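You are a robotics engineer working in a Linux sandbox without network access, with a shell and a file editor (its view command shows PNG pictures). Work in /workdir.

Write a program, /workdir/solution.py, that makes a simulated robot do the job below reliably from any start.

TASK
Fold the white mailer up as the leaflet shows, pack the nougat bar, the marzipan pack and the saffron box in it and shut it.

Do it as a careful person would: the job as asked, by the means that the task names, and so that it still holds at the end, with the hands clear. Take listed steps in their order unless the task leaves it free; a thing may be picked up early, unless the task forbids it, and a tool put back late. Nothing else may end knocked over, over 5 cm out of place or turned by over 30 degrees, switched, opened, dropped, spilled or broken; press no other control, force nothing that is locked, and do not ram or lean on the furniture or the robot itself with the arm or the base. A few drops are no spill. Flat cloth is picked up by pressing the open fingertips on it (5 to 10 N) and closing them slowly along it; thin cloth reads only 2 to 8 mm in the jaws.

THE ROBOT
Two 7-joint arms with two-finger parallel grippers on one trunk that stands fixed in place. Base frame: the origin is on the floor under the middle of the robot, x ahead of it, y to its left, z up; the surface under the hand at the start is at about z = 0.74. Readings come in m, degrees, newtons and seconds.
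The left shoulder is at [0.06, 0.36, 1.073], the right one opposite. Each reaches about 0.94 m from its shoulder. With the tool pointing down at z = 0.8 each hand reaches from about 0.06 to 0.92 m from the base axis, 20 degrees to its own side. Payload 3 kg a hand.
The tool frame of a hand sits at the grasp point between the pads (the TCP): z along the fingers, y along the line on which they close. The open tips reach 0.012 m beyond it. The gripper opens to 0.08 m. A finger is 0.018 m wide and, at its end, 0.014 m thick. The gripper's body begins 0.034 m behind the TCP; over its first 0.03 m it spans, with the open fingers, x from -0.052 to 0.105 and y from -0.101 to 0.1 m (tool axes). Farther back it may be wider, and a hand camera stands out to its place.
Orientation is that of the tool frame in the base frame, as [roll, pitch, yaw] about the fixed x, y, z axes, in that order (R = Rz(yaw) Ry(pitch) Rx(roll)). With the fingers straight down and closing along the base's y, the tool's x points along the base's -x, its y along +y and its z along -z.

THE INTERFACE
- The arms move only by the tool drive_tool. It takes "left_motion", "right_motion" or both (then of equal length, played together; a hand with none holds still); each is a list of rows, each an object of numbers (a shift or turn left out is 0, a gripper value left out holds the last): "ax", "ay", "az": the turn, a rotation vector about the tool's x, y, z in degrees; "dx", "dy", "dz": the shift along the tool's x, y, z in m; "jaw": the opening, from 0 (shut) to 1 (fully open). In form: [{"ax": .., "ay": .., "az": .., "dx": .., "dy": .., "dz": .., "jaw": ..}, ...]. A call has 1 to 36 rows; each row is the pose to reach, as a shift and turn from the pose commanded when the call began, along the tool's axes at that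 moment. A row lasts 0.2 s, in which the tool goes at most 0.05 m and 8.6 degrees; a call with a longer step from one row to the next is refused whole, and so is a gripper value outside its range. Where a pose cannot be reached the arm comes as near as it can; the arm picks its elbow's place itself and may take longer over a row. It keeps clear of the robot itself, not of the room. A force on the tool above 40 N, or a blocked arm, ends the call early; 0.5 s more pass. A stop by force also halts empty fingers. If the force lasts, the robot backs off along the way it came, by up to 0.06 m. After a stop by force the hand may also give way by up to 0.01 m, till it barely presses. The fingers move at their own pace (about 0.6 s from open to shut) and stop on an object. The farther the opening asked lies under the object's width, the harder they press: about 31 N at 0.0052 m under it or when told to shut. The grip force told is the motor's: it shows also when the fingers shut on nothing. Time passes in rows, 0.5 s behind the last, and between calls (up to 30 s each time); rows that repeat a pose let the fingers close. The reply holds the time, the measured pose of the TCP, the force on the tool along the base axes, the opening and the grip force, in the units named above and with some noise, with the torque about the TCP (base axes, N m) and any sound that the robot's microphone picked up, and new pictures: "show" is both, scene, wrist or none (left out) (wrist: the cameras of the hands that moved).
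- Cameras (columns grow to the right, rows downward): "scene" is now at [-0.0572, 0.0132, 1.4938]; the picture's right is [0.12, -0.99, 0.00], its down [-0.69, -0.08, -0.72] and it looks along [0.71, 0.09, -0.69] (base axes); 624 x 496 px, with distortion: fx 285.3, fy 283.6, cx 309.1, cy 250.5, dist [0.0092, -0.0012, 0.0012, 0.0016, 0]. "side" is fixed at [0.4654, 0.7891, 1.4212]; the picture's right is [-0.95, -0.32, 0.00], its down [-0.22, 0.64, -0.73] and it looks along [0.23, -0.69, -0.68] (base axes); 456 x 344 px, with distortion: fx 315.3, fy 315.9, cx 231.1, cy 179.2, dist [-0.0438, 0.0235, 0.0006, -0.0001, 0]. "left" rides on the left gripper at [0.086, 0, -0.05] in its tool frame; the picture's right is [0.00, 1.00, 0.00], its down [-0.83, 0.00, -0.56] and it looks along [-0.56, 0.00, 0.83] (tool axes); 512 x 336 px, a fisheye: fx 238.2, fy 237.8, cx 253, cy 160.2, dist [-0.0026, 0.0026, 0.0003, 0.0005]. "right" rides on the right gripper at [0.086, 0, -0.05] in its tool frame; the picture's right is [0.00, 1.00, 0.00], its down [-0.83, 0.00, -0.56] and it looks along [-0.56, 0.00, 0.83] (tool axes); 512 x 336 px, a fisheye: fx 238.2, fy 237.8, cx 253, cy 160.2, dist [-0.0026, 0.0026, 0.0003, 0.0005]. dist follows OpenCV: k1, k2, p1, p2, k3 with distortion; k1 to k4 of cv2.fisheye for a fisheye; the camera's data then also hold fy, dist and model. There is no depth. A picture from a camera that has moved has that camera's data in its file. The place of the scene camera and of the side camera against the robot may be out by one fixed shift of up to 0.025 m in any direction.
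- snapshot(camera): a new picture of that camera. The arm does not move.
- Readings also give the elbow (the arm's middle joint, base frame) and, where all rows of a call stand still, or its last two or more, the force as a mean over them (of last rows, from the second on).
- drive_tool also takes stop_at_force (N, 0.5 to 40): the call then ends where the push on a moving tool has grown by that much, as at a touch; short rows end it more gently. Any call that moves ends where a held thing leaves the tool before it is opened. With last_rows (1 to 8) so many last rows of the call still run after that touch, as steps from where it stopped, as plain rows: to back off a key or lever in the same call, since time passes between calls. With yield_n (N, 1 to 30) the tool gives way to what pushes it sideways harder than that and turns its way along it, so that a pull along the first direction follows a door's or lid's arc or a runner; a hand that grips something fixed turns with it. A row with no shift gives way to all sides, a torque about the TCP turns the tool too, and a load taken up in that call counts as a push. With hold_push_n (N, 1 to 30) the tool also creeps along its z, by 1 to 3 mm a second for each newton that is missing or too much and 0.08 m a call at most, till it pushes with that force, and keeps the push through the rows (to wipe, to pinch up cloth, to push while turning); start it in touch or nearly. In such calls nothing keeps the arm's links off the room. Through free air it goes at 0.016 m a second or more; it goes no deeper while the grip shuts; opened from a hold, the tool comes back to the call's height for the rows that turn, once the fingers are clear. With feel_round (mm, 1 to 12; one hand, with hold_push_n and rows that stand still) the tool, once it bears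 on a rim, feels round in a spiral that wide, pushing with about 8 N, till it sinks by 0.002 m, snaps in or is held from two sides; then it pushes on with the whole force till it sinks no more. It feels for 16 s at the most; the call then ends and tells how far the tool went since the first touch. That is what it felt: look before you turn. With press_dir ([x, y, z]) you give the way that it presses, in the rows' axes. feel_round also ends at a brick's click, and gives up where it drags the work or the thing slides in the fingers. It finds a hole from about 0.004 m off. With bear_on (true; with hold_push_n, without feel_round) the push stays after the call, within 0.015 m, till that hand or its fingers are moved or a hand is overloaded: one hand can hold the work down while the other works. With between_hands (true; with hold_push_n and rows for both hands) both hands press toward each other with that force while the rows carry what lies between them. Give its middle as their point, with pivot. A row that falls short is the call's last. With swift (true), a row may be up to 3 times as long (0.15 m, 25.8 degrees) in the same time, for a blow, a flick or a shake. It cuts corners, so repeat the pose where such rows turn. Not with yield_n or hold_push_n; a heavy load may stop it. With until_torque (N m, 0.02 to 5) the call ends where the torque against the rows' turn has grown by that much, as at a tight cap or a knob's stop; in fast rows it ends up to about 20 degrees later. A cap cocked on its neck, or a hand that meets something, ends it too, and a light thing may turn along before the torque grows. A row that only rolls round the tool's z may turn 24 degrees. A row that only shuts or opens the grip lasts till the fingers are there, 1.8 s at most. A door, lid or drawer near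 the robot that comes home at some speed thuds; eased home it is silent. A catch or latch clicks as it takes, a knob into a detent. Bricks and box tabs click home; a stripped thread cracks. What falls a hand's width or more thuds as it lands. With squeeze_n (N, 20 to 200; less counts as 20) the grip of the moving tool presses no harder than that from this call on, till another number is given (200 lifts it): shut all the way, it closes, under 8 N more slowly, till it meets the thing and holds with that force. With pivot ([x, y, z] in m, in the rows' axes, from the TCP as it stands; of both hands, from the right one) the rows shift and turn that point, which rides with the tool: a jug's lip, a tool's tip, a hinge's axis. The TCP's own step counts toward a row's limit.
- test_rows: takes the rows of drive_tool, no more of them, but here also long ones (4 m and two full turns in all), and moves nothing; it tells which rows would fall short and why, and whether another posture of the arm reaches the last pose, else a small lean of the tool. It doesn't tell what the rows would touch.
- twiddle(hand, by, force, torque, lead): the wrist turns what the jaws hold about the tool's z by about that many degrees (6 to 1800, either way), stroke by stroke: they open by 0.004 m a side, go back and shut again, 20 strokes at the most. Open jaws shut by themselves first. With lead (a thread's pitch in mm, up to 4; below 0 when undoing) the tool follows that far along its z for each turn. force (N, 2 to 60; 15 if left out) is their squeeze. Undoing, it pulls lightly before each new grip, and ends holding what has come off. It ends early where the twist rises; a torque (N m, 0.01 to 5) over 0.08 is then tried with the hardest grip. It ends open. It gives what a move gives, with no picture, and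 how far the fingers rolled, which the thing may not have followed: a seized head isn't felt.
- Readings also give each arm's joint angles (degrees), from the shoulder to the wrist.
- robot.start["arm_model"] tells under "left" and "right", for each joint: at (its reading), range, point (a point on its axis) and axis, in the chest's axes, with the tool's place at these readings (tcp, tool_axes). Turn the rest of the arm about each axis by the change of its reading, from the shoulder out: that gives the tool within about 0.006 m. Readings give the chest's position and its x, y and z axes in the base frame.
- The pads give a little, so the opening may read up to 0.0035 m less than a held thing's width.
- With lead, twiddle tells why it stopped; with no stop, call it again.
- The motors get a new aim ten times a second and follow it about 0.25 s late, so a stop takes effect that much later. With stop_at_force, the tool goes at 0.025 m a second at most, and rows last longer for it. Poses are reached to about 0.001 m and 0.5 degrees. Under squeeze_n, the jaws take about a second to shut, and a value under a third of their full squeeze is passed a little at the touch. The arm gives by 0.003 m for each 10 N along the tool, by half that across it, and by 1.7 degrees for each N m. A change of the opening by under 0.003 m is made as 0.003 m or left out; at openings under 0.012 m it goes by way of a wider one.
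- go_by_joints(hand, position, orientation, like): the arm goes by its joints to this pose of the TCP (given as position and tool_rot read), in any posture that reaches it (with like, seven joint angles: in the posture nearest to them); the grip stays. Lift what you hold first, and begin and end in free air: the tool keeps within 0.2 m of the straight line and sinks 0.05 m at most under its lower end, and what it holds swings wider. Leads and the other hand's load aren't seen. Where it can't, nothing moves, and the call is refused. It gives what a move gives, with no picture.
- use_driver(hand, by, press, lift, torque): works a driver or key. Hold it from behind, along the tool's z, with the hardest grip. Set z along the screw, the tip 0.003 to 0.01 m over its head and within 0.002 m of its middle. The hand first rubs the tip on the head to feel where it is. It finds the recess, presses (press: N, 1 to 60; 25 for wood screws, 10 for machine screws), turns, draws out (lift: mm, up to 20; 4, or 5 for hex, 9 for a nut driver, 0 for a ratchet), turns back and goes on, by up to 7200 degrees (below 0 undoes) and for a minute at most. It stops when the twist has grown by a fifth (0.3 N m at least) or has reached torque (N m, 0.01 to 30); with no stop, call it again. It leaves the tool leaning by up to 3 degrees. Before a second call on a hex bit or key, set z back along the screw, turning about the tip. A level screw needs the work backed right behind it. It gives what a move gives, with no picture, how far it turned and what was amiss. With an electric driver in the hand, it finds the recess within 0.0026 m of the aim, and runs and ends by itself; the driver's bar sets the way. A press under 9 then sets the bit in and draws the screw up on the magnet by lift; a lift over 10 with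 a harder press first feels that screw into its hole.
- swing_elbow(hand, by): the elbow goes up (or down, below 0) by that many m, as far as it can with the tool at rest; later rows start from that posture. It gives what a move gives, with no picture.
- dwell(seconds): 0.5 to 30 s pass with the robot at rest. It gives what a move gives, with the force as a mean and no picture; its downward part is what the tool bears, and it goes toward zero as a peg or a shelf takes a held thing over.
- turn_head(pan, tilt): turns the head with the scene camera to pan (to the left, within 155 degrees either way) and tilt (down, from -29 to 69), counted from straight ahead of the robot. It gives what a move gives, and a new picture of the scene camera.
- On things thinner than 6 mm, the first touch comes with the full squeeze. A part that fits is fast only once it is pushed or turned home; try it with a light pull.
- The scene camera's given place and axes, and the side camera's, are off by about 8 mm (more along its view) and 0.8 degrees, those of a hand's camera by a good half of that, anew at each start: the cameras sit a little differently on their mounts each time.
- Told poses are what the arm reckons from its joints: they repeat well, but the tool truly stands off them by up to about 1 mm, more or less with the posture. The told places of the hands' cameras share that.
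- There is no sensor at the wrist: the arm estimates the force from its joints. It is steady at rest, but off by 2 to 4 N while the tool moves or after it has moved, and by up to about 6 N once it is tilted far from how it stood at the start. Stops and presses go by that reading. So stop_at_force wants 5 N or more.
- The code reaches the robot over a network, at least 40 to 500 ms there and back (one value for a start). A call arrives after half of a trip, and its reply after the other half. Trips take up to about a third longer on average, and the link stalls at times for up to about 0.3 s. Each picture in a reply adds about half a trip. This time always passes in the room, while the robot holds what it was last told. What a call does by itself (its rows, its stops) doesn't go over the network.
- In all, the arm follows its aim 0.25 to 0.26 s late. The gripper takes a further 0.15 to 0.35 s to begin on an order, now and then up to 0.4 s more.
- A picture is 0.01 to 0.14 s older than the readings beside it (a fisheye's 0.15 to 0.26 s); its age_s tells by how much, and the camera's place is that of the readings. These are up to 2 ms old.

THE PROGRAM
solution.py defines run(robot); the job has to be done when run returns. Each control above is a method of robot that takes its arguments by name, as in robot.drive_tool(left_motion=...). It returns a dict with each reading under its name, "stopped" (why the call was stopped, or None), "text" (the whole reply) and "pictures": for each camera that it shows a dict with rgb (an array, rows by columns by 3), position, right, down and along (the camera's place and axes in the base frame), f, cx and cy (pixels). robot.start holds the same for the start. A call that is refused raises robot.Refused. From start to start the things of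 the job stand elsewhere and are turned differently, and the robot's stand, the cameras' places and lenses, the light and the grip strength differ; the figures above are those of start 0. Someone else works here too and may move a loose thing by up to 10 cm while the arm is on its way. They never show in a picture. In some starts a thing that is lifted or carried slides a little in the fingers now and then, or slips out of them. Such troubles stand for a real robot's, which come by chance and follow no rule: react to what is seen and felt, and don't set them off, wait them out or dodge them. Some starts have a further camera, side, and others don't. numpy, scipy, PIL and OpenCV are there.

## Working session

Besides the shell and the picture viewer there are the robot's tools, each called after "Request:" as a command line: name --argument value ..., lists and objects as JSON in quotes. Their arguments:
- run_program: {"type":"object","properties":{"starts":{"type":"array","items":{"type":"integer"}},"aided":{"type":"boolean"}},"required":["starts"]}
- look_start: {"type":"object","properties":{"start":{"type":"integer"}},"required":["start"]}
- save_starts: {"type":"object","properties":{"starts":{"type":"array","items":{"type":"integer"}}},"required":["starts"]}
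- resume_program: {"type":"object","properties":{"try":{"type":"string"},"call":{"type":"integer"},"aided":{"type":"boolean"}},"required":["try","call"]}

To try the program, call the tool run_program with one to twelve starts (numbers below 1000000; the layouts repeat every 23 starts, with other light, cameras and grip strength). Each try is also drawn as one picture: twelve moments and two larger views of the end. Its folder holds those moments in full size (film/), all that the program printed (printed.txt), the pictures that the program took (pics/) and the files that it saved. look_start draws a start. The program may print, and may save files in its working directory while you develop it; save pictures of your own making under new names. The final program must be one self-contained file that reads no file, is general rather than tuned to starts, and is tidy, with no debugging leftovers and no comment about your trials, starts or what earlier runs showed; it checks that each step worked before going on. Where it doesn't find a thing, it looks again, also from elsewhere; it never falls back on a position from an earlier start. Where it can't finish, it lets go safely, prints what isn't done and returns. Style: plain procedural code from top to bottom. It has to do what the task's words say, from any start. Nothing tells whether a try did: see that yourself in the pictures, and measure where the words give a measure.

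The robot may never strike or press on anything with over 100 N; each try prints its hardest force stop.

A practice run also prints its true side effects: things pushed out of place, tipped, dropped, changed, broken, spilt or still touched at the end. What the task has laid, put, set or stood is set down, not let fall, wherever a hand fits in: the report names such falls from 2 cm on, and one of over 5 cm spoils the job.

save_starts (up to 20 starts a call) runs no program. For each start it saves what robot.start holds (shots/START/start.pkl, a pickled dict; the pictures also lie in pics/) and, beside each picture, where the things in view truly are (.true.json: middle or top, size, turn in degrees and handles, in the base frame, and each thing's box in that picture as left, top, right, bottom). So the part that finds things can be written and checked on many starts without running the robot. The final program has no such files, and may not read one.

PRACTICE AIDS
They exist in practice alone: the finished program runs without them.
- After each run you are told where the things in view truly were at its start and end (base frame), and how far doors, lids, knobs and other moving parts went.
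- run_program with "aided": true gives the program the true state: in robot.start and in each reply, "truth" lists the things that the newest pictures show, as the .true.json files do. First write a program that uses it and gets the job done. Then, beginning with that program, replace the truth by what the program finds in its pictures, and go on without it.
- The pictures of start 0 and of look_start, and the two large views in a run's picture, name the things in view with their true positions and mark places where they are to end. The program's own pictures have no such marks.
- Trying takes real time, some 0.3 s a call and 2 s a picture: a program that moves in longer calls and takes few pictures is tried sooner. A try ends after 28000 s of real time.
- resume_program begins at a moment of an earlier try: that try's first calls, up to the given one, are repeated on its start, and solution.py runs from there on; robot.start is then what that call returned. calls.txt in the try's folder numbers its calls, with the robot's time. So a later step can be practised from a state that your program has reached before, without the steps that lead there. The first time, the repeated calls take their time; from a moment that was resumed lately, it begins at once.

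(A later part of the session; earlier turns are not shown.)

```bash
cd /workdir; cat steps.py
```

```text
# ---------------------------------------------------------------- surveying

def survey():
    """Find the flat blank from three sides with each hand, which also calibrates their cameras, and map the table."""
    for aside in (0, 90, -90):
        views = []
        for x, y, camera, lean in ((500, 0, 180, 0), (600, 40, 100, 15), (650, -20, 15, 0)):
            swing({'left': tool((x, aside + 360 + y, TABLE + 290), camera, lean, camera),
                   'right': tool((x, aside - 100 - y, TABLE + 290), -camera, lean, -camera)}, jaw={'left': 0, 'right': 0})
            views += [picture('left'), picture('right')]
        if find_flat_blank(views) > 1.1 and fit_mailer(views, calibrate=True) > 0.8:
            S['box'], S['angles'] = level(S['box'][:2, 3], heading(S['box'])), dict.fromkeys(CREASES, 0.0)
            map_table(views + [picture(hand, S['robot'].start['pictures'][hand]) for hand in HANDS.values()])
            return
        S['mounts'] = {}
    raise Trouble('the flat mailer was not found')


def locate(hand, ranges=None):
    """Look at the box from where the hand is; failing that, from above it."""
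    if look(hand, ranges=ranges):
        return
    start = S[hand]
    for u, v in ((0, 0), (60, -60), (-60, -60)):
        swing({hand: tool(apply(S['box'], (u, v, 260)) + 70 * start[:3, 0] * (1, 1, 0), heading(start))}, 260)
        if look(hand, ranges=ranges):
            return swing({hand: start}, 260)
    raise Trouble('the mailer is not where it should be')


def slide(hand, goal):
    """Slide the box by the hand that holds it, round what stands in the way."""
    hold, start = local(hand), S['box']
    angle = (heading(goal) - heading(start) + 120) % 360 - 120
    count = int(max(abs(angle) / 15, np.linalg.norm(goal[:2, 3] - start[:2, 3]) / 60)) + 1
    way = []
    for t in np.arange(1, count) / count:
        yaw = heading(start) + t * angle
        way.append(best_place((*(start[:2, 3] * (1 - t) + goal[:2, 3] * t), yaw), [yaw], {hand: [hold]},
                              shape(S['angles']), [(0, 0)], reach=96))
    move({hand: [shift(0, 0, 2) @ place @ hold for place in [start] + way + [goal]] + [goal @ hold]}, step=25, twist=6)
    S['box'] = goal


# ---------------------------------------------------------------- the front wall

def pinch(u, skew=0, camera=0, v=-98.5):
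    """A hand that pinches the front wall from its free edge, in flat coordinates."""
    return shift(u, v, CARD / 2) @ turn(Z, skew) @ tool((0, 0, 0), camera, 90, -90)


def front_hold(grasp, angle=90, roll=0, lift=0):
    """The hand on the raised front wall; the box may be rolled onto a side crease."""
    return shift(0, 0, lift) @ turn(Y, roll, (np.sign(roll) * 98.2, 0, 0)) @ crease('front', angle) @ grasp


def at_edge(u, v, z, lean=2.9, width=60, depth=0):
    """The pad of the outer finger is at the blank's front edge."""
    return tool((u, v, z), 0, lean, -90, (0, width / 2, -depth))


def on_lid(u, z, azimuth):
    return tool((u, 170, z), azimuth, 18, azimuth)


def plan_scoop():
    """How far to push the blank back first, where to take its edge, and from which side to hold its lid."""
    options = []
    for push in (0, 30, 60, 90, 120):
        for u in (-70, -40, 40, 70):
            for azimuth in (90, 115, 140):
                hands = {'left': [on_lid(np.clip(u, -40, 40), 3, azimuth)],
                         'right': [at_edge(u, -150, 0), at_edge(u, -135, 9.5, 30, 80), at_edge(u, -51, 138, 38, 0, 20),
                                   front_hold(pinch(u), 55)]}
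                cost = trouble_at((S['box'] @ shift(0, push))[None], hands, shape({}) if push else np.zeros((1, 3)),
                                  [(u, -135), (u, 170)])[0]
                options.append((cost + (push > 0) + push / 100 + (abs(u) + azimuth) / 300, push, u, azimuth))
    return min(options)[1:]


def push_blank(distance):
    """Push the flat blank toward its lid, with the finger's pad beside the notch."""
    work({'right': [at_edge(17, -131, 60), at_edge(17, -131, 8)]})
    work({'right': at_edge(17, -131, 1.3)}, step=4)
    work({'right': at_edge(17, distance - 123.5, 1.3)}, step=6)
    work({'right': at_edge(17, distance - 130, 1.3)}, step=4)
    work({'right': at_edge(17, distance - 133, 120)})
    S['box'] = S['box'] @ shift(0, distance)


def scoop(u, azimuth):
    """With the lid held down, lift the front edge by the pad, then go under it and pinch it."""
    def arc(angle, push=7.5):
        radius = 180 - push - 2 * (angle / 37) ** 2
        return at_edge(u, 56.5 - radius * cos(angle), radius * sin(angle))

    middle = np.clip(u, -40, 40)
    work({'right': at_edge(u, -133, 10), 'left': on_lid(middle, 40, azimuth)})
    work({'right': [at_edge(u, -133, -0.3), at_edge(u, -121.5, -0.3)], 'left': on_lid(middle, 12, azimuth)}, step=3.5)
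    bear_on('left', 16)
    work({'right': [at_edge(u, -121.5, -2.5), at_edge(u, -116, -2.5)]}, step=1.5)
    work({'right': [arc(angle) for angle in np.r_[np.arange(-0.3, 10, 0.7), np.arange(11, 39, 1.3)]]})
    work({'right': [arc(38, -12), at_edge(u, -150, 90)]})
    work({'right': at_edge(u, -135, 40, 30, 80)}, jaw={'right': 80})
    work({'right': at_edge(u, -135, 9.5, 30, 80)}, step=10)
    if not work({'right': at_edge(u, -106, 9.5, 30, 80)}, stop_at_force=6):
        work({'right': at_edge(u, -51, 138, 38, 0, 20)}, step=8)
        grip('right', 0, squeeze_n=40)
    lift_off('left', 110)
    return holds_card('right')


def take_blank():
    """End with the front wall upright in the right hand."""
    for _ in range(6):
        push, u, azimuth = plan_scoop()
        expected = S['box']
        swing({'left': expected @ on_lid(0, 170, azimuth), 'right': expected @ at_edge(u, -133, 130)}, jaw={'left': 0, 'right': 60})
        if not look('right', 'left'):
            survey()
        elif np.linalg.norm(S['box'][:2, 3] - expected[:2, 3]) > 15:
            continue
        elif push:
            push_blank(push)
        elif scoop(u, azimuth):
            work({'right': front_hold(pinch(u), 55, lift=15)}, step=15)
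            work({'right': [front_hold(pinch(u), angle, lift=-1) for angle in range(55, 91, 5)]}, step=5)
            S['angles'].update(front=90, back=9)
            return
        else:
            lift_off('right', 60)
    raise Trouble('the front wall could not be picked up')


def on_front(angle):
    """The tip of the outer finger bears on the front wall."""
    return tool(apply(crease('front', angle), (40, -111.5, 0)) - Z, 0, contact=(0, 17, 0))


def fold_front():
    """Press the front wall far over, so that it springs back to upright, and pinch it near its right end."""
    swing({'left': S['box'] @ on_lid(20, 150, 90)}, 150)
    look('left', 'right')
    work({'left': on_lid(20, 40, 90)})
    work({'left': on_lid(20, 12, 90)}, step=10)
    bear_on('left', 24)
    grip('right', 34)
    for peak in (152, 156, 160, 164):
        work({'right': [on_front(angle) for angle in range(80, 131, 5)]}, step=8)
        work({'right': [on_front(angle) for angle in (140, 145, peak, peak, peak)]}, step=2)
        work({'right': [on_front(angle) for angle in range(peak - 10, 79, -10)] + [shift(0, 0, 35) @ on_front(80)]}, step=8)
        work({'right': tool((68, -90, 130), 0)})
        S['angles'].update(front=88, back=0.1)
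        locate('right', {'front': (70, 105)})
        if S['angles']['front'] > 87.5:
            break
        work({'right': shift(0, 0, 35) @ on_front(80)})
    work({'right': front_hold(CORNER[1], S['angles']['front']) @ shift(0, 0, -40)})
    work({'right': front_hold(CORNER[1], S['angles']['front'])}, step=10)
    grip('right', 0, squeeze_n=200)
    lift_off('left', 110)
    if not holds_card('right'):
        raise Trouble('the front wall was missed')


CORNER = {1: pinch(68, 15), -1: pinch(-62, -22, 180, -100)}


# ---------------------------------------------------------------- the back wall

def under_wing(out, z):
    return tool((-105 - 0.707 * out, 191.5 + 0.707 * out, z), -135, 30, 135, (0, 40, 0))


def left_wing_hold(pitch, back, lid):
    return (turn(X, pitch, (0, -56.5, 1.5)) @ crease('back', back) @ crease('lid', lid) @ shift(-105, 193, 1.5)
            @ tool((0, 0, 0), -135, 90, 135))


BACK_FOLD = [(22, 18, 3), (0, 60, -10), (0, 105, -55), (0, 135, -88), (0, 70, -43)]


def first_place():
    hands = {'right': [on_front(150), front_hold(CORNER[1])],
             'left': [on_lid(20, 3, 90), under_wing(55, 11)] + [left_wing_hold(*stage) for stage in BACK_FOLD]}
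    return best_place((570, 80, -20), range(-60, 41, 10), hands, shape({'front': 90}), [(0, -40), (40, 0), (20, 170)])


def fold_back():
    """Pinch the lid's left wing and fold the back wall over with it."""
    swing({'left': S['box'] @ under_wing(55, 110)}, jaw={'left': 80})
    S['angles']['back'] = 5
    look('left', 'right')
    work({'left': under_wing(55, 25), 'right': front_hold(CORNER[1], 85, roll=10)})
    work({'left': [under_wing(55, 11), under_wing(22, 11)]}, step=6)
    work({'right': front_hold(CORNER[1], 85, lift=-1)}, twist=4)
    work({'left': left_wing_hold(*BACK_FOLD[0])}, step=10, twist=4)
    grip('left', 0, squeeze_n=40)
    if not holds_card('left'):
        raise Trouble('the wing was missed')
    work({'left': [left_wing_hold(*stage) for stage in route(BACK_FOLD, 5)]}, step=15, twist=5)
    grip('left', 30)
    back_off('left', 130)
    work({'right': front_hold(CORNER[1], lift=-1)})
    S['angles'].update(front=90, back=52, lid=-38)
    look('left', 'right', ranges={'back': (20, 70)})


# ---------------------------------------------------------------- the left side

def left_pad(out, v, z, camera, lean=0):
    """The inner face of the open outer finger; camera is 0 outward and 90 toward the front."""
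    return tool((-out, v, z), 180 + camera, lean, 180, (0, 40, 0))


def left_tips(out, v, z, camera=0, lean=20):
    return tool((-out, v, z), 180 + camera, lean, 180 + camera)


LEFT_BACK_EAR = [left_pad(*point) for point in (
    (175, 108, 29, 45, 18), (136, 104, 29, 45, 18), (134, 68, 30, 45, 15), (124, 42, 32, 55, 8), (108, 28, 32, 75, 3),
    (92, 26, 32, 90), (70, 33, 32, 90))]
LEFT_FRONT_EAR = [left_tips(out, v, 34) for out, v in ((130, -112), (135, -80), (133, -45), (112, -28), (88, -22), (68, -26))]
OPEN_BACK = {'front': 90, 'back': 52, 'lid': -38}


def rolled(angle):
    return shift(120 * (angle / 60) ** 2) @ turn(Y, -angle, (-98.2, 0, 0))


def second_place():
    hands = {'right': [rolled(angle) @ front_hold(CORNER[1]) for angle in (0, 30, 60)],
             'left': LEFT_BACK_EAR[::2] + LEFT_FRONT_EAR[::2]}
    card = np.vstack([shape(OPEN_BACK), shape(OPEN_BACK | {('outer', -1): 30}, rolled(30))])
    return best_place((530, 110, -65), range(-105, -34, 10), hands, card, [(-110, -30), (-110, 30), (20, 0)])


def fold_left_ears():
    swing({'left': S['box'] @ left_pad(185, 108, 150, 45, 18)}, 150, jaw={'left': 80})
    look('left', 'right')
    work({'left': left_pad(175, 108, 45, 45, 18)})
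    work({'left': LEFT_BACK_EAR}, step=8, twist=6)
    work({'left': [left_pad(120, 20, 32, 90), left_pad(125, 10, 90, 90)]}, step=12)
    grip('left', 0)
    work({'left': [left_tips(140, -60, 110, 50, 10), left_tips(130, -112, 90)]})
    work({'left': LEFT_FRONT_EAR}, step=8)
    work({'left': [left_tips(70, -18, 34), left_tips(70, -15, 90)]}, step=10)
    work({'left': left_tips(170, 0, 170)})
    S['angles'].update({('front ear', -1): 78, ('back ear', -1): 62})
    look('left', ranges={('front ear', -1): (0, 96), ('back ear', -1): (0, 96)})
    park('left')


def prebend_left():
    """Roll the box onto its left wall, which then stays far enough up for a finger to go under it."""
    work({'right': [rolled(angle) @ front_hold(CORNER[1]) for angle in route([0, 60, 0], 5)] + [front_hold(CORNER[1], lift=-1)]})
    S['angles']['outer', -1] = 15


FLAP_GRASP = shift(45, 268, 1.5) @ tool((0, 0, 0), 170, 90, 80)
FLAP_FOLD = [(89, -14, 3), (89, -50, 10), (89, -105, 58), (89, -112, 108), (89, -55, 55)]


def flap_hold(back, lid, flap=0, grasp=FLAP_GRASP):
    return crease('back', back) @ crease('lid', lid) @ crease('flap', flap) @ grasp


def under_flap(out, below, angles):
    place = apply(panel_frames(np.eye(4), dict.fromkeys(CREASES, 0) | angles)['flap'], (45 + 0.17 * out, 268 + out, 0))
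    return tool(place - below * Z, 170, 30, 80, (0, 40, 0))


def under_side(side, angle, lean=20, extra=0):
    return tool((side * (98.2 + 138 * cos(angle) + extra), -5, 1.5 + 138 * sin(angle)), 270, lean, 90 - 90 * side,
                (0, side * 14, -18))


def astride_side(side, z, lean=0, out=95):
    return tool((side * out, -5, z), 270, lean, 90 - 90 * side)


def third_place():
    hands = {'right': [front_hold(CORNER[1]), under_side(-1, 17, extra=25), under_side(-1, 55), astride_side(-1, 25)],
             'left': [under_flap(65, 20, OPEN_BACK), flap_hold(72, -27)] + [flap_hold(*stage) for stage in FLAP_FOLD]}
    return best_place((565, 30, -15), range(-35, 46, 10), hands, shape(OPEN_BACK), [(-95, 0), (60, 0)])


def take_flap():
    """Pinch the flap, so that the lid steers the back wall."""
    swing({'left': S['box'] @ under_flap(65, -90, OPEN_BACK)}, 220, jaw={'left': 80})
    look('left', 'right', ranges={'lid': (-55, -20)})
    work({'left': [under_flap(65, 20, S['angles']), under_flap(3, 20, S['angles'])]}, step=15)
    work({'left': flap_hold(72, -27)}, step=10, twist=4)
    grip('left', 0, squeeze_n=200)
    if not holds_card('left'):
        raise Trouble('the flap was missed')
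    S['angles'].update(back=72, lid=-27)


def raise_side(hand, side, start):
    work({hand: [under_side(side, angle) for angle in np.linspace(start, 55, 6)]
          + [under_side(side, angle, 15) for angle in np.linspace(60, 90, 6)]}, step=10)


def roll_in(hand, side):
    """Sweep the inner wall over the ears with the inner finger, and squeeze and press it until its tabs click."""
    def over(out, z, lean=15):
        return tool((side * out, -5, z), 270, lean, 90 - 90 * side, (0, side * 32, 0))

    work({hand: over(107, 118)}, jaw={hand: 50})
    work({hand: [over(95 + 50 * cos(angle), 71 + 50 * sin(angle)) for angle in range(105, 181, 15)]}, step=10)
    work({hand: [over(54, 50, 8), over(56, 29, 0)]}, step=8)
    work({hand: astride_side(side, 29, out=92)}, jaw={hand: 30}, step=2, squeeze_n=200)
    for _ in range(5):
        work({hand: [astride_side(side, 29)] * 3}, jaw={hand: 8.5})
        if opening(hand) > 11:
            work({hand: [astride_side(side, 30, 7), astride_side(side, 29)]}, twist=2)
        if opening(hand) < 11:
            work({hand: astride_side(side, 15)}, step=1.5)
            if 'click' in S['reply']['text']:
                S['angles'].update({(name, side): 90 for name in ('front ear', 'back ear', 'outer', 'top', 'inner')})
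                work({hand: astride_side(side, 28)}, jaw={hand: 25})
                work({hand: astride_side(side, 24)}, step=1.5)
                return grip(hand, 0)
        work({hand: astride_side(side, 29)}, jaw={hand: 24})
    raise Trouble('the tabs of the %s wall did not click in' % HANDS[side])


def close_left_side():
    grip('right', 30)
    back_off('right', 50)
    swing({'right': S['box'] @ shift(0, 0, 80) @ under_side(-1, 17, extra=25)}, jaw={'right': 0})
    look('right', ranges={('outer', -1): (0, 35)})
    work({'right': [under_side(-1, 17, extra=25), under_side(-1, 17)]}, step=10)
    raise_side('right', -1, 17)
    work({'left': [flap_hold(*stage) for stage in legs((72, -27), (92, -12), 3)]}, step=10)
    roll_in('right', -1)
    S['angles'].update(front=87, back=90, lid=-13)
    look('right', 'left')


def fold_flap():
    grasp = inv(flap_hold(*FLAP_FOLD[0], np.eye(4))) @ local('left')
    work({'left': [flap_hold(*stage, grasp) for stage in route(FLAP_FOLD, 5)]}, step=15, twist=5)
    grip('left', 30)
    back_off('left', 70)
    S['angles'].update(front=88, back=89, lid=-55, flap=52)
    look('left', ranges={'lid': (-80, -20)})
    park('left')


# ---------------------------------------------------------------- the right side

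def right_tips(u, v, z=42, lean=10, forward=0):
    return shift(u, v, z) @ turn(X, forward) @ tool((0, 0, 0), 270, lean, 0)


RIGHT_BACK_EAR = [right_tips(*point) for point in (
    (195, 76, 44, 20, 12), (137, 74, 44, 20, 12), (136, 45, 42, 15, 8), (124, 26, 42, 10, 3), (102, 16), (80, 18), (68, 32), (68, 43))]
RIGHT_FRONT_EAR = [right_tips(*point) for point in (
    (135, -95), (140, -60), (134, -40), (122, -25), (102, -16), (80, -18), (68, -32), (68, -43))]


def fourth_place():
    hands = {'right': [astride_side(-1, 24), front_hold(CORNER[-1]), front_hold(CORNER[-1], roll=-10)],
             'left': RIGHT_BACK_EAR[::3] + RIGHT_FRONT_EAR[::3] + [under_side(1, 21, extra=25), under_side(1, 55)]}
    return best_place((580, 150, 100), range(70, 141, 10), hands, shape(S['angles']), [(-98, 0), (95, 0)])


def close_right_side():
    grip('right', 30)
    back_off('right', 100)
    locate('right', {'lid': (-80, -20)})
    work({'right': [shift(0, 0, 30) @ front_hold(CORNER[-1], 88) @ shift(0, 0, -50), front_hold(CORNER[-1], 88) @ shift(0, 0, -40)]})
    work({'right': front_hold(CORNER[-1], 88)}, step=10)
    grip('right', 0)
    if not holds_card('right'):
        raise Trouble('the front wall was missed')
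    travel('left', S['box'] @ right_tips(200, 0, 200, 20))
    grip('left', 0)
    look('left')
    work({'left': [right_tips(200, 76, 130, 20, 12), RIGHT_BACK_EAR[0]]})
    work({'left': RIGHT_BACK_EAR}, step=8)
    work({'left': [right_tips(68, 15), right_tips(68, 0, 85), right_tips(135, -95, 85)]}, step=15)
    work({'left': RIGHT_FRONT_EAR}, step=8)
    work({'left': [right_tips(68, -15), right_tips(68, -10, 100), right_tips(170, -10, 150)]}, step=15)
    S['angles'].update({('front ear', 1): 75, ('back ear', 1): 75})
    look('left', ranges={('front ear', 1): (0, 96), ('back ear', 1): (0, 96)})
    work({'left': shift(0, 0, 80) @ under_side(1, 21, extra=25)})
    work({'right': front_hold(CORNER[-1], 88, roll=-10)}, twist=3)
    work({'left': [under_side(1, 21, extra=25), under_side(1, 21)]}, step=10)
    work({'right': front_hold(CORNER[-1], 88, lift=-1)}, twist=3)
    raise_side('left', 1, 21)
    roll_in('left', 1)
    grip('right', 30)
    back_off('right', 60)
    move({'right': shift(0, -150, 60) @ S['right']})
    park('right')
```

```bash
cd /workdir; cat close.py job.py dev.py
```

```text
# ---------------------------------------------------------------- packing

# name: length, width, height; then how it is laid in: the tips' place, the camera's side, the lean and its direction
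GOODS = {'marzipan pack': ((100, 50, 18), ((-33, 3, 20), 270, 11, 45)),
         'saffron box': ((60, 42, 17), ((38, 3, 20), 270, 11, 135)),
         'nougat bar': ((120, 45, 17), ((0, 7, 36), 0, 12, -90))}


def find_good(view, name, near, reach):
    """The frame on top of a good, searched for in the level plane through near; None if it is not there."""
    length, width, height = GOODS[name][0]
    corners = np.array([(-1, -1), (1, -1), (1, 1), (-1, 1)]) * (length / 2, width / 2)
    yaws = range(0, 180, 6)
    for cell, reach in ((2.5, reach + 80), (1, 90)):
        grid = near + np.stack(np.broadcast_arrays(*np.mgrid[-reach:reach:cell, -reach:reach:cell], 0), -1)
        tint, light = sample(view, 'tint', grid), sample(view, 'light', grid)
        filled = np.nan_to_num(light, nan=np.nanmedian(view['light']))
        lit = filled - ndimage.gaussian_filter(filled, 40 / cell)
        cream = (np.linalg.norm(tint - (-0.16, -0.22), axis=-1) < 0.1) & (lit > 0.08)
        red, purple = (tint[..., 0] > 0.12) & (tint[..., 1] < 0.02) & (tint[..., 1] > -0.35), tint[..., 1] < -0.47
        evidence = {'marzipan pack': red * (lit > -0.9) + 0.6 * cream - purple, 'nougat bar': 1.0 * cream - red - purple,
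                    'saffron box': purple * (lit > -0.9) + 0.6 * cream}[name]
        score, index, yaw = best_match(evidence, [corners], yaws, cell, 8)
        near, yaws = grid[index], np.arange(yaw - 6, yaw + 6.1, 1.5)
    S['score'] = score
    return shift(near) @ turn(Z, yaw) if score > 0.42 else None


def on_tray(place):
    return least('to_any', level(place, 0)[None], [(0, 0, 0)])[0] < 0


def good_grasp(top, name):
    """The easier of the two ways round to grasp a good across its width, 4 mm above its underside."""
    poses = [tool((*top[:2, 3], TABLE + 4 + 6 * on_tray(top[:2, 3])), heading(top) + half) for half in (0, 180)]
    return min(poses, key=lambda T: strain('right', T) + abs(heading(T) % 360 - 210) / 200)


def search_good(name):
    """Look for a good over the tray, then over the rest of the table."""
    middle = S['tray'].mean(0) if len(S['tray']) else GRID[90, 110]
    for x, y in (middle[:2], middle[:2] - (100, 0), (middle[:2] + S['box'][:2, 3]) / 2, S['box'][:2, 3]):
        swing({'right': tool((np.clip(x - 50, 400, 680), y, TABLE + 220), 180)}, 200)
        top = find_good(picture('right'), name, np.array([x, y, TABLE + 6 + GOODS[name][0][2]]), 220)
        if top is not None:
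            return top
    raise Trouble('the %s was not found' % name)


def pick(name):
    """Grasp a good and lift it a little; False if it is not in the hand then."""
    _, width, height = GOODS[name][0]
    grasp = good_grasp(search_good(name), name)
    for _ in range(4):
        swing({'right': shift(0, 0, 100) @ grasp}, 100, jaw={'right': width + 18})
        top = find_good(picture('right'), name, grasp[:3, 3] + (height - 4) * Z, 60)
        if top is None:
            return False
        before, grasp = grasp, good_grasp(top, name)
        if np.linalg.norm(grasp[:3, 3] - before[:3, 3]) < 12:
            break
    swing({'right': shift(0, 0, 24) @ grasp})
    if not move({'right': grasp}, stop_at_force=7):
        grip('right', 0, squeeze_n=20)
        if abs(opening('right') - width) < 5:
            move({'right': shift(0, 0, 30) @ grasp}, step=20)
            return abs(opening('right') - width) < 5
        grip('right', width + 18)
    lift_off('right', 100)
    return False


def lay_in(name):
    """Bring the held good into the box and let it go there; False if it was lost on the way."""
    (_, width, height), (place, camera, lean, toward) = GOODS[name]
    goal = tool(place, camera, lean, toward)
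    swing({'right': S['box'] @ tool((*place[:2], 100), camera)}, 100, step=25, twist=6)
    if abs(opening('right') - width) > 5:
        return False
    work({'right': shift(0, 0, 62) @ goal})
    work({'right': goal}, stop_at_force=7)
    grip('right', width + 7)
    work({'right': [shift(0, 0, 70) @ goal, tool((*place[:2], 150), camera)]})
    return True


def pack():
    for name in GOODS:
        for _ in range(5):
            if pick(name):
                if lay_in(name):
                    break
        else:
            raise Trouble('the %s could not be packed' % name)
        locate('right')


# ---------------------------------------------------------------- shutting

def wing_hold(side, lid, wing):
    return (crease('back', 89) @ crease('lid', lid) @ crease(('wing', side), wing)
            @ shift(114 * side, 180, 1.5) @ tool((0, 0, 0), 38 * side - 90, 90, 90 - 52 * side))


def astride_wing(side, lid, out, behind=0, skew=25, up=77):
    """One finger lies behind the lid, the other holds the wing square to it."""
    T = turn(X, -0.45 * (lid + 10)) @ turn(Y, side * skew) @ tool((0, 0, 0), side * 40 - 90, 90, 90 - side * 50)
    ahead = np.sign(T[2, 1])
    front, rear = [apply(T, [(x, ahead * k * (20 + y), -z) for x in (-9, 9) for y in (0, 14) for z in (0, 18)])
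                   for k in (1, -1)]
    place = (side * (88.5 + out - (side * front[:, 0]).min()), 123.5 + up - front[:, 1].mean(), -behind - rear[:, 2].max())
    return crease('back', 89) @ crease('lid', lid) @ shift(np.array(place)) @ T


def last_place():
    hands = {hand: [wing_hold(side, -34, 0) @ shift(0, 0, -60), wing_hold(side, 50, 0), wing_hold(side, -25, 105),
                    astride_wing(side, -8, 80, 6, 0), astride_wing(side, 50, 0)] for side, hand in HANDS.items()}
    hands['left'].append(astride_side(1, 24))
    return best_place((570, 100, -90), range(-130, -49, 10), hands, shape(S['angles']), [(-80, -25), (80, -25), (0, 40)])


def both_jaws(width):
    return dict.fromkeys(HANDS.values(), width)


def fold_wings():
    """Pinch both wings, bend the lid forward and back with them, and fold each in turn."""
    swing({hand: S['box'] @ shift(0, 0, 60) @ wing_hold(side, -34, 0) @ shift(0, 0, -70) for side, hand in HANDS.items()},
          200, jaw=both_jaws(80))
    look('left', 'right')
    work({hand: [wing_hold(side, -34, 0) @ shift(0, 0, -60), wing_hold(side, -34, 0)] for side, hand in HANDS.items()}, step=15)
    move({hand: [S[hand]] * 2 for hand in HANDS.values()}, jaw=both_jaws(0), squeeze_n=200)
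    if not (holds_card('left') and holds_card('right')):
        raise Trouble('a wing was missed')
    stages = route([(-34, 0, 0), (50, 0, 0), (-25, 0, 0), (-25, 0, 105), (-25, 0, 35), (-25, 105, 35), (-8, 48, 48)], 5)
    work({hand: [wing_hold(side, stage[0], stage[1 + (side > 0)]) for stage in stages] for side, hand in HANDS.items()},
         step=15, twist=5)
    move({hand: [S[hand]] * 2 for hand in HANDS.values()}, jaw=both_jaws(40))
    move({hand: S[hand] @ shift(0, 0, -70) for hand in HANDS.values()})
    S['angles'].update({'lid': -5, 'flap': 51, ('wing', -1): 48, ('wing', 1): 48})
    look('left', 'right')


def crush_flap():
    """Fold the flap flat against the upright lid between the fingers, so that it stays square."""
    upright = crease('back', 89) @ crease('lid', -5)

    def on_flap(flap):
        return tool(apply(upright @ crease('flap', flap), (0, 277, 0)) + 28 * Y, 0)

    def astride(width):
        return tool(apply(upright, (0, 200, 0)) + (4 - width / 2) * Y, 0)

    start = local('right')
    move({'left': S['left'] @ shift(0, 0, -45), 'right': shift(0, 0, 60) @ S['right']}, jaw={'right': 56})
    work({'right': shift(0, 0, 40) @ on_flap(50)})
    work({'right': [on_flap(flap) for flap in range(50, 131, 10)]}, step=6)
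    for width in (44, 34, 24, 56):
        work({'right': [astride(width)] * 2}, jaw={'right': width})
    work({'right': shift(0, 0, 100) @ astride(56)}, step=15)
    work({'right': [shift(0, 0, 60) @ start, start]})
    S['angles'].update(lid=0.1, flap=85)


def tuck_wings():
    """Squeeze the wings square and tip the lid forward until they are inside the side walls."""
    def both(points, **options):
        work({hand: [astride_wing(side, *point) for point in points] for side, hand in HANDS.items()}, **options)

    both([(-7, 80, 6, 0)], jaw=both_jaws(40))
    look('left', 'right')
    start = min(S['angles']['lid'] - 2, -7)
    both([(start, 80, 6, 0), (start, 45, 6, 0)], step=15)
    both([(start, 20, 6, 0), (start, -1, 4, 0)], step=3)
    both([(start, -1, 4, 12), (start, -1, 3, 25)], twist=3)
    both([(lid, -1, 0, 25, 77 - 0.12 * lid) for lid in range(5, 51, 5)], step=4)
    both([(50, 4, 0, 25, 71)], step=2)
    leave_wing(1)
    S['angles'].update({'lid': 44, ('wing', -1): 88, ('wing', 1): 88})


def leave_wing(side):
    work({HANDS[side]: [astride_wing(side, 50, 30, 4, 25, 73), shift(0, 0, 40) @ astride_wing(side, 50, 70, 4, 25, 75)]}, step=15)


def tuck_flap():
    """With one finger on the lid and one on the flap, steer the flap in behind the front wall."""
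    def on_flap(flap, lid=46):
        front = apply(crease('back', 90) @ crease('lid', 46) @ crease('flap', flap), (12, 268, 0))
        return turn(X, lid - 46, (0, 56.5, 68.5)) @ tool(front, 0, 5, 270, (0, 21, 0))

    def behind_edge(lid):
        return tool(apply(crease('back', 90) @ crease('lid', lid), (12, 192, 0)) - 30 * Y, 0)

    move({'right': shift(0, 0, 30) @ S['right']}, jaw={'right': 42})
    work({'right': shift(0, 0, 40) @ on_flap(75)})
    look('right')
    work({'right': [on_flap(flap) for flap in (75, 85, 95)]}, step=5)
    leave_wing(-1)
    back_off('left', 60)
    work({'right': [on_flap(flap) for flap in (102, 109, 114, 119)]}, step=3)
    work({'right': [on_flap(119, lid) for lid in (50, 55, 60, 64, 67)]}, step=4)
    work({'right': behind_edge(69)}, jaw={'right': 60}, twist=5)
    work({'right': [behind_edge(lid) for lid in (75, 80, 85)]}, step=2)
    move({'right': S['right'] @ shift(0, 0, -40)}, step=10)


def press_lid():
    work({'right': tool((0, -35, 120), 0)}, jaw={'right': 0})
    work({'right': tool((0, -35, 66), 0)}, step=2.5)
    work({'right': tool((0, -35, 160), 0)}, step=10)
    S['angles'].update(lid=90, flap=90)
    work({'right': tool((40, -70, 200), 300)})
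    locate('right', {'lid': (45, 93)})


# ---------------------------------------------------------------- the job

def set_front():
    slide('right', first_place())
    fold_front()


def set_left_ears():
    slide('right', second_place())
    fold_left_ears()
    prebend_left()


def set_left_side():
    slide('right', third_place())
    take_flap()
    close_left_side()
    fold_flap()


def set_right_side():
    slide('right', fourth_place())
    close_right_side()


def turn_to_pack():
    slide('left', last_place())
    grip('left', 30)
    back_off('left', 110)
    locate('left')
    move({'left': shift(0, 80, 40) @ S['left']})
    travel('left', tool((540, S['box'][1, 3] + 300, TABLE + 270), 130))


STEPS = [survey, take_blank, set_front, fold_back, set_left_ears, set_left_side, set_right_side, turn_to_pack, pack,
         fold_wings, crush_flap, tuck_wings, tuck_flap, press_lid]


def setup(robot):
    S.update(robot=robot, reply=robot.start, wood={}, mounts={}, angles=dict.fromkeys(CREASES, 0.0))
    S.update({hand: measured(hand) for hand in HANDS.values()})

# ---------------------------------------------------------------- development aids
import pickle,builtins,traceback,inspect,time
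np.set_printoptions(precision=1,suppress=True,linewidth=200)
TN={'white mailer':'floor','front wall':'front','back wall':'back','lid':'lid','tuck flap':'flap'}
for sd,w in HANDS.items():
    for a,b in(('front ear','front ear'),('back ear','back ear'),('outer wall','outer'),('wall top','top'),('inner wall','inner'),('lid wing','wing')): TN[w+' '+a]=(b,sd)
MID={'floor':(0,0),'front':(0,-89.8),'back':(0,90.2),'lid':(0,178.4),'flap':(0,263),'front ear':(120,-88.6),'back ear':(120,88.6),'outer':(132,0),'top':(168.9,0),'inner':(205.2,0),'wing':(111.9,178.2)}
def ab(n): return {'front':'FW','back':'BW','lid':'L','flap':'TF','floor':'B'}[n] if isinstance(n,str) else 'lr'[n[1]>0]+''.join(w[0] for w in n[0].split()).upper()
D=dict(calls=0,things={},tangles={n:0. for n in CREASES},tfloor=None,fresh=[],help=True,verbose=(),n=0)
I=lambda v:np.round(v).astype(int)
def truth(cams=''):
    for c in cams.split(): S['robot'].snapshot(camera=c)
    seen={}
    for t in D['fresh']:
        n=t['name'].replace('white mailer ','')
        if n in TN: seen[TN[n]]=t
        else: D['things'][n]=t
    A=D['tangles']
    for n,t in seen.items():
        if n!='floor': A[n]=t['now']
    ok=lambda n:n=='floor' or (n in seen and ok(PANELS[n][0]))
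    F=panel_frames(np.eye(4),A); P=[];Q=[]
    for n,t in seen.items():
        if ok(n):
            m=MID[n] if isinstance(n,str) else (MID[n[0]][0]*n[1],MID[n[0]][1])
            P.append(apply(F[n],(m[0],m[1],1.5))); Q.append(np.array(t['centre'])*1000)
    D['tok']=len(P)>=3
    if len(P)>=3:
        P,Q=np.array(P),np.array(Q); R=Rotation.align_vectors(Q-Q.mean(0),P-P.mean(0))[0].as_matrix()
        T=np.eye(4); T[:3,:3]=R; T[:3,3]=Q.mean(0)-R@P.mean(0); D['tfloor']=T
    D['seen']=seen
    return D['tfloor'],dict(A)
def flat(T): return level(T[:3,3],heading(T))
def log(*a):
    with open('log.txt','a') as f: builtins.print(D['calls'],*a,file=f)
def hands(): return ' '.join('%s%s F%s w%.0f'%(h[0],I((inv(S['box'])@measured(h))[:3,3]),I(S['box'][:3,:3].T@S['reply'][h+'_ft_force']),opening(h)) for h in HANDS.values())
def st(tag,cams='scene'):
    T,A=truth(cams); E=inv(S['box'])@T
    log(tag,hands(),'box',I(E[:3,3]),I(rotvec(E)),'|',' '.join('%s=%.0f'%(ab(n),A[n]) for n in CREASES if n in D['seen'] and abs(A[n])>1.5 and not (n not in('front','lid','flap',('wing',1),('wing',-1)) and abs(A[n]-90)<3)))
class Counter:
    def __init__(s,r): s.r=r; s.start=r.start; s.Refused=r.Refused
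    def __getattr__(s,n):
        f=getattr(s.r,n)
        def g(*a,**k):
            D['calls']+=1; r=f(*a,**k)
            if n!='snapshot': D['fresh']=[]
            else: D['fresh']+=r.get('truth') or []
            if n!='snapshot':
                who=[f.function for f in inspect.stack(0)[1:8] if f.function not in('move','work','g','both','dmove')]
                S['reply']=r; extra=[l for l in r['text'].split('\n') if l.startswith('heard')]
                with open('moves.txt','a') as o: builtins.print(D['calls'],'/'.join(who[:2]),hands() if 'box' in S else '',*[I(r[h+'_joint angles']) for h in HANDS.values()],r['stopped'] or '',*extra,file=o)
            return r
        return g
_move=move
def dmove(*a,**k):
    r=_move(*a,**k)
    if any(f.function in D['verbose'] for f in inspect.stack(0)[1:6]): st('  .','scene right')
    return r
move=dmove
_picture=picture
def picture(camera,data=None):
    v=_picture(camera,data); D.setdefault('views',[]).append(dict(camera=camera,data={k:v[k] for k in('position','right','down','along','f','fy','cx','cy','dist','model') if k in v},png=cv2.imencode('.png',v['rgb'])[1],opening=opening(camera) if camera in HANDS.values() else 0)); return v
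def dump(tag,**k):
    D['n']+=1; pickle.dump(dict(views=D['views'],wood=S['wood'],mounts=S['mounts'],tfloor=D['tfloor'],tangles=dict(D['tangles']),seen=list(D['seen']),things=dict(D['things']),hands={h:(measured(h),opening(h)) for h in HANDS.values()},**k),open('look_%02d_%s.pkl'%(D['n'],tag),'wb')); D['views']=[]
_look=look
def look(*hs,ranges=None):
    D['views']=[]; box,angles=S['box'],dict(S['angles']); who=[f.function for f in inspect.stack(0)[1:4] if f.function!='locate'][0]
    t=time.process_time(); ok=_look(*hs,ranges=ranges); t=time.process_time()-t
    if not D['fresh']: log('look',who,ok); return ok
    T,A=truth('scene'); dump(who,box=box,angles=angles,ranges=ranges); E=inv(flat(T))@S['box']; P=inv(flat(T))@box
    fit=sum(a for a,b in S['shown'].values()),sum(b for a,b in S['shown'].values())
    log(who,'ok' if ok else 'FAIL','%d/%d'%fit,'was',I(P[:2,3]),'%.0f'%heading(P),'err',E[:2,3],'%.1f'%heading(E),('tilt %s'%I(rotvec(inv(flat(T))@T)[:2]) if T[2,2]<0.9998 else ''),'' if D['tok'] else 'STALE',
        ' '.join('%s=%.0f%s'%(ab(n),A[n],'(%+.0f)'%(S['angles'][n]-A[n]) if abs(S['angles'][n]-A[n])>2.5 else '') for n in CREASES if n in D['seen'] and (abs(S['angles'][n]-A[n])>2.5 or n in (ranges or{}) or (n in('front','lid') and abs(A[n])>2))),'t%.1f'%t if t>3 else '')
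    if D['help'] and D['tok'] and (not ok or np.linalg.norm(E[:2,3])>4 or abs(heading(E))>2.5 or any(abs(S['angles'][n]-A[n])>8 for n in ranges or{} if n in D['seen'])):
        log('   HELPED'); S['box']=flat(T); S['angles']=dict(S['angles'])|{n:A[n] for n in D['seen'] if n!='floor' and (angles[n] or n in (ranges or{}))}; return True
    return ok
_find=find_good
def find_good(view,name,near,reach):
    T=_find(view,name,near,reach)
    if D['fresh']:
        truth(); t=D['things'].get(name); D['views']=D['views'][-1:]; dump(name[:4],name=name,near=near,reach=reach)
        if t: G=level(np.array(t['centre'])*1000,t['yaw']); log('good',name,'%.2f'%S['score'],I(np.array(t['centre'])*1000),None if T is None else ((inv(G)@T)[:2,3],round((heading(T)-t['yaw']+90)%180-90)))
    return T
_slide=slide
def slide(hand,goal): log('slide',I(goal[:2,3]),round(heading(goal))); _slide(hand,goal)
_plan=plan_scoop
def plan_scoop(): r=_plan(); log('plan',r); return r
_map=map_table
def map_table(views):
    _map(views)
    if D['fresh']:
        T,A=truth(); dump('survey',box=S['box']); E=inv(flat(T))@S['box']; log('survey',I(T[:2,3]),round(heading(T)),'err',E[:2,3],'%.1f'%heading(E),*[np.r_[M[:3,3],rotvec(M)] for M in S['mounts'].values()])
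def mark(name): pickle.dump(dict(S={k:v for k,v in S.items() if k not in('robot','reply')},D={k:v for k,v in D.items() if k in('calls','things','tangles','tfloor','n')}),open('mark_%s.pkl'%name,'wb'))
def play(robot,first=None,last=None,**options):
    D.update(options); names=[f.__name__ for f in STEPS]
    if first:
        import zlib; M=pickle.loads(zlib.decompress(SAVED)); S.update(M['S']); D.update(M['D']); S.update(robot=Counter(robot),reply=robot.start)
    else: setup(Counter(robot))
    try:
        for f in STEPS[names.index(first) if first else 0:names.index(last)+1 if last else None]:
            if f is not STEPS[0]: mark(f.__name__)
            f()
        log('END')
    except (Trouble,robot.Refused) as e: log('TROUBLE in',f.__name__,str(e)[:300])
    except Exception: log('BUG',traceback.format_exc()[-900:])
    if robot.start.get('truth'): st('end','scene left right')
```

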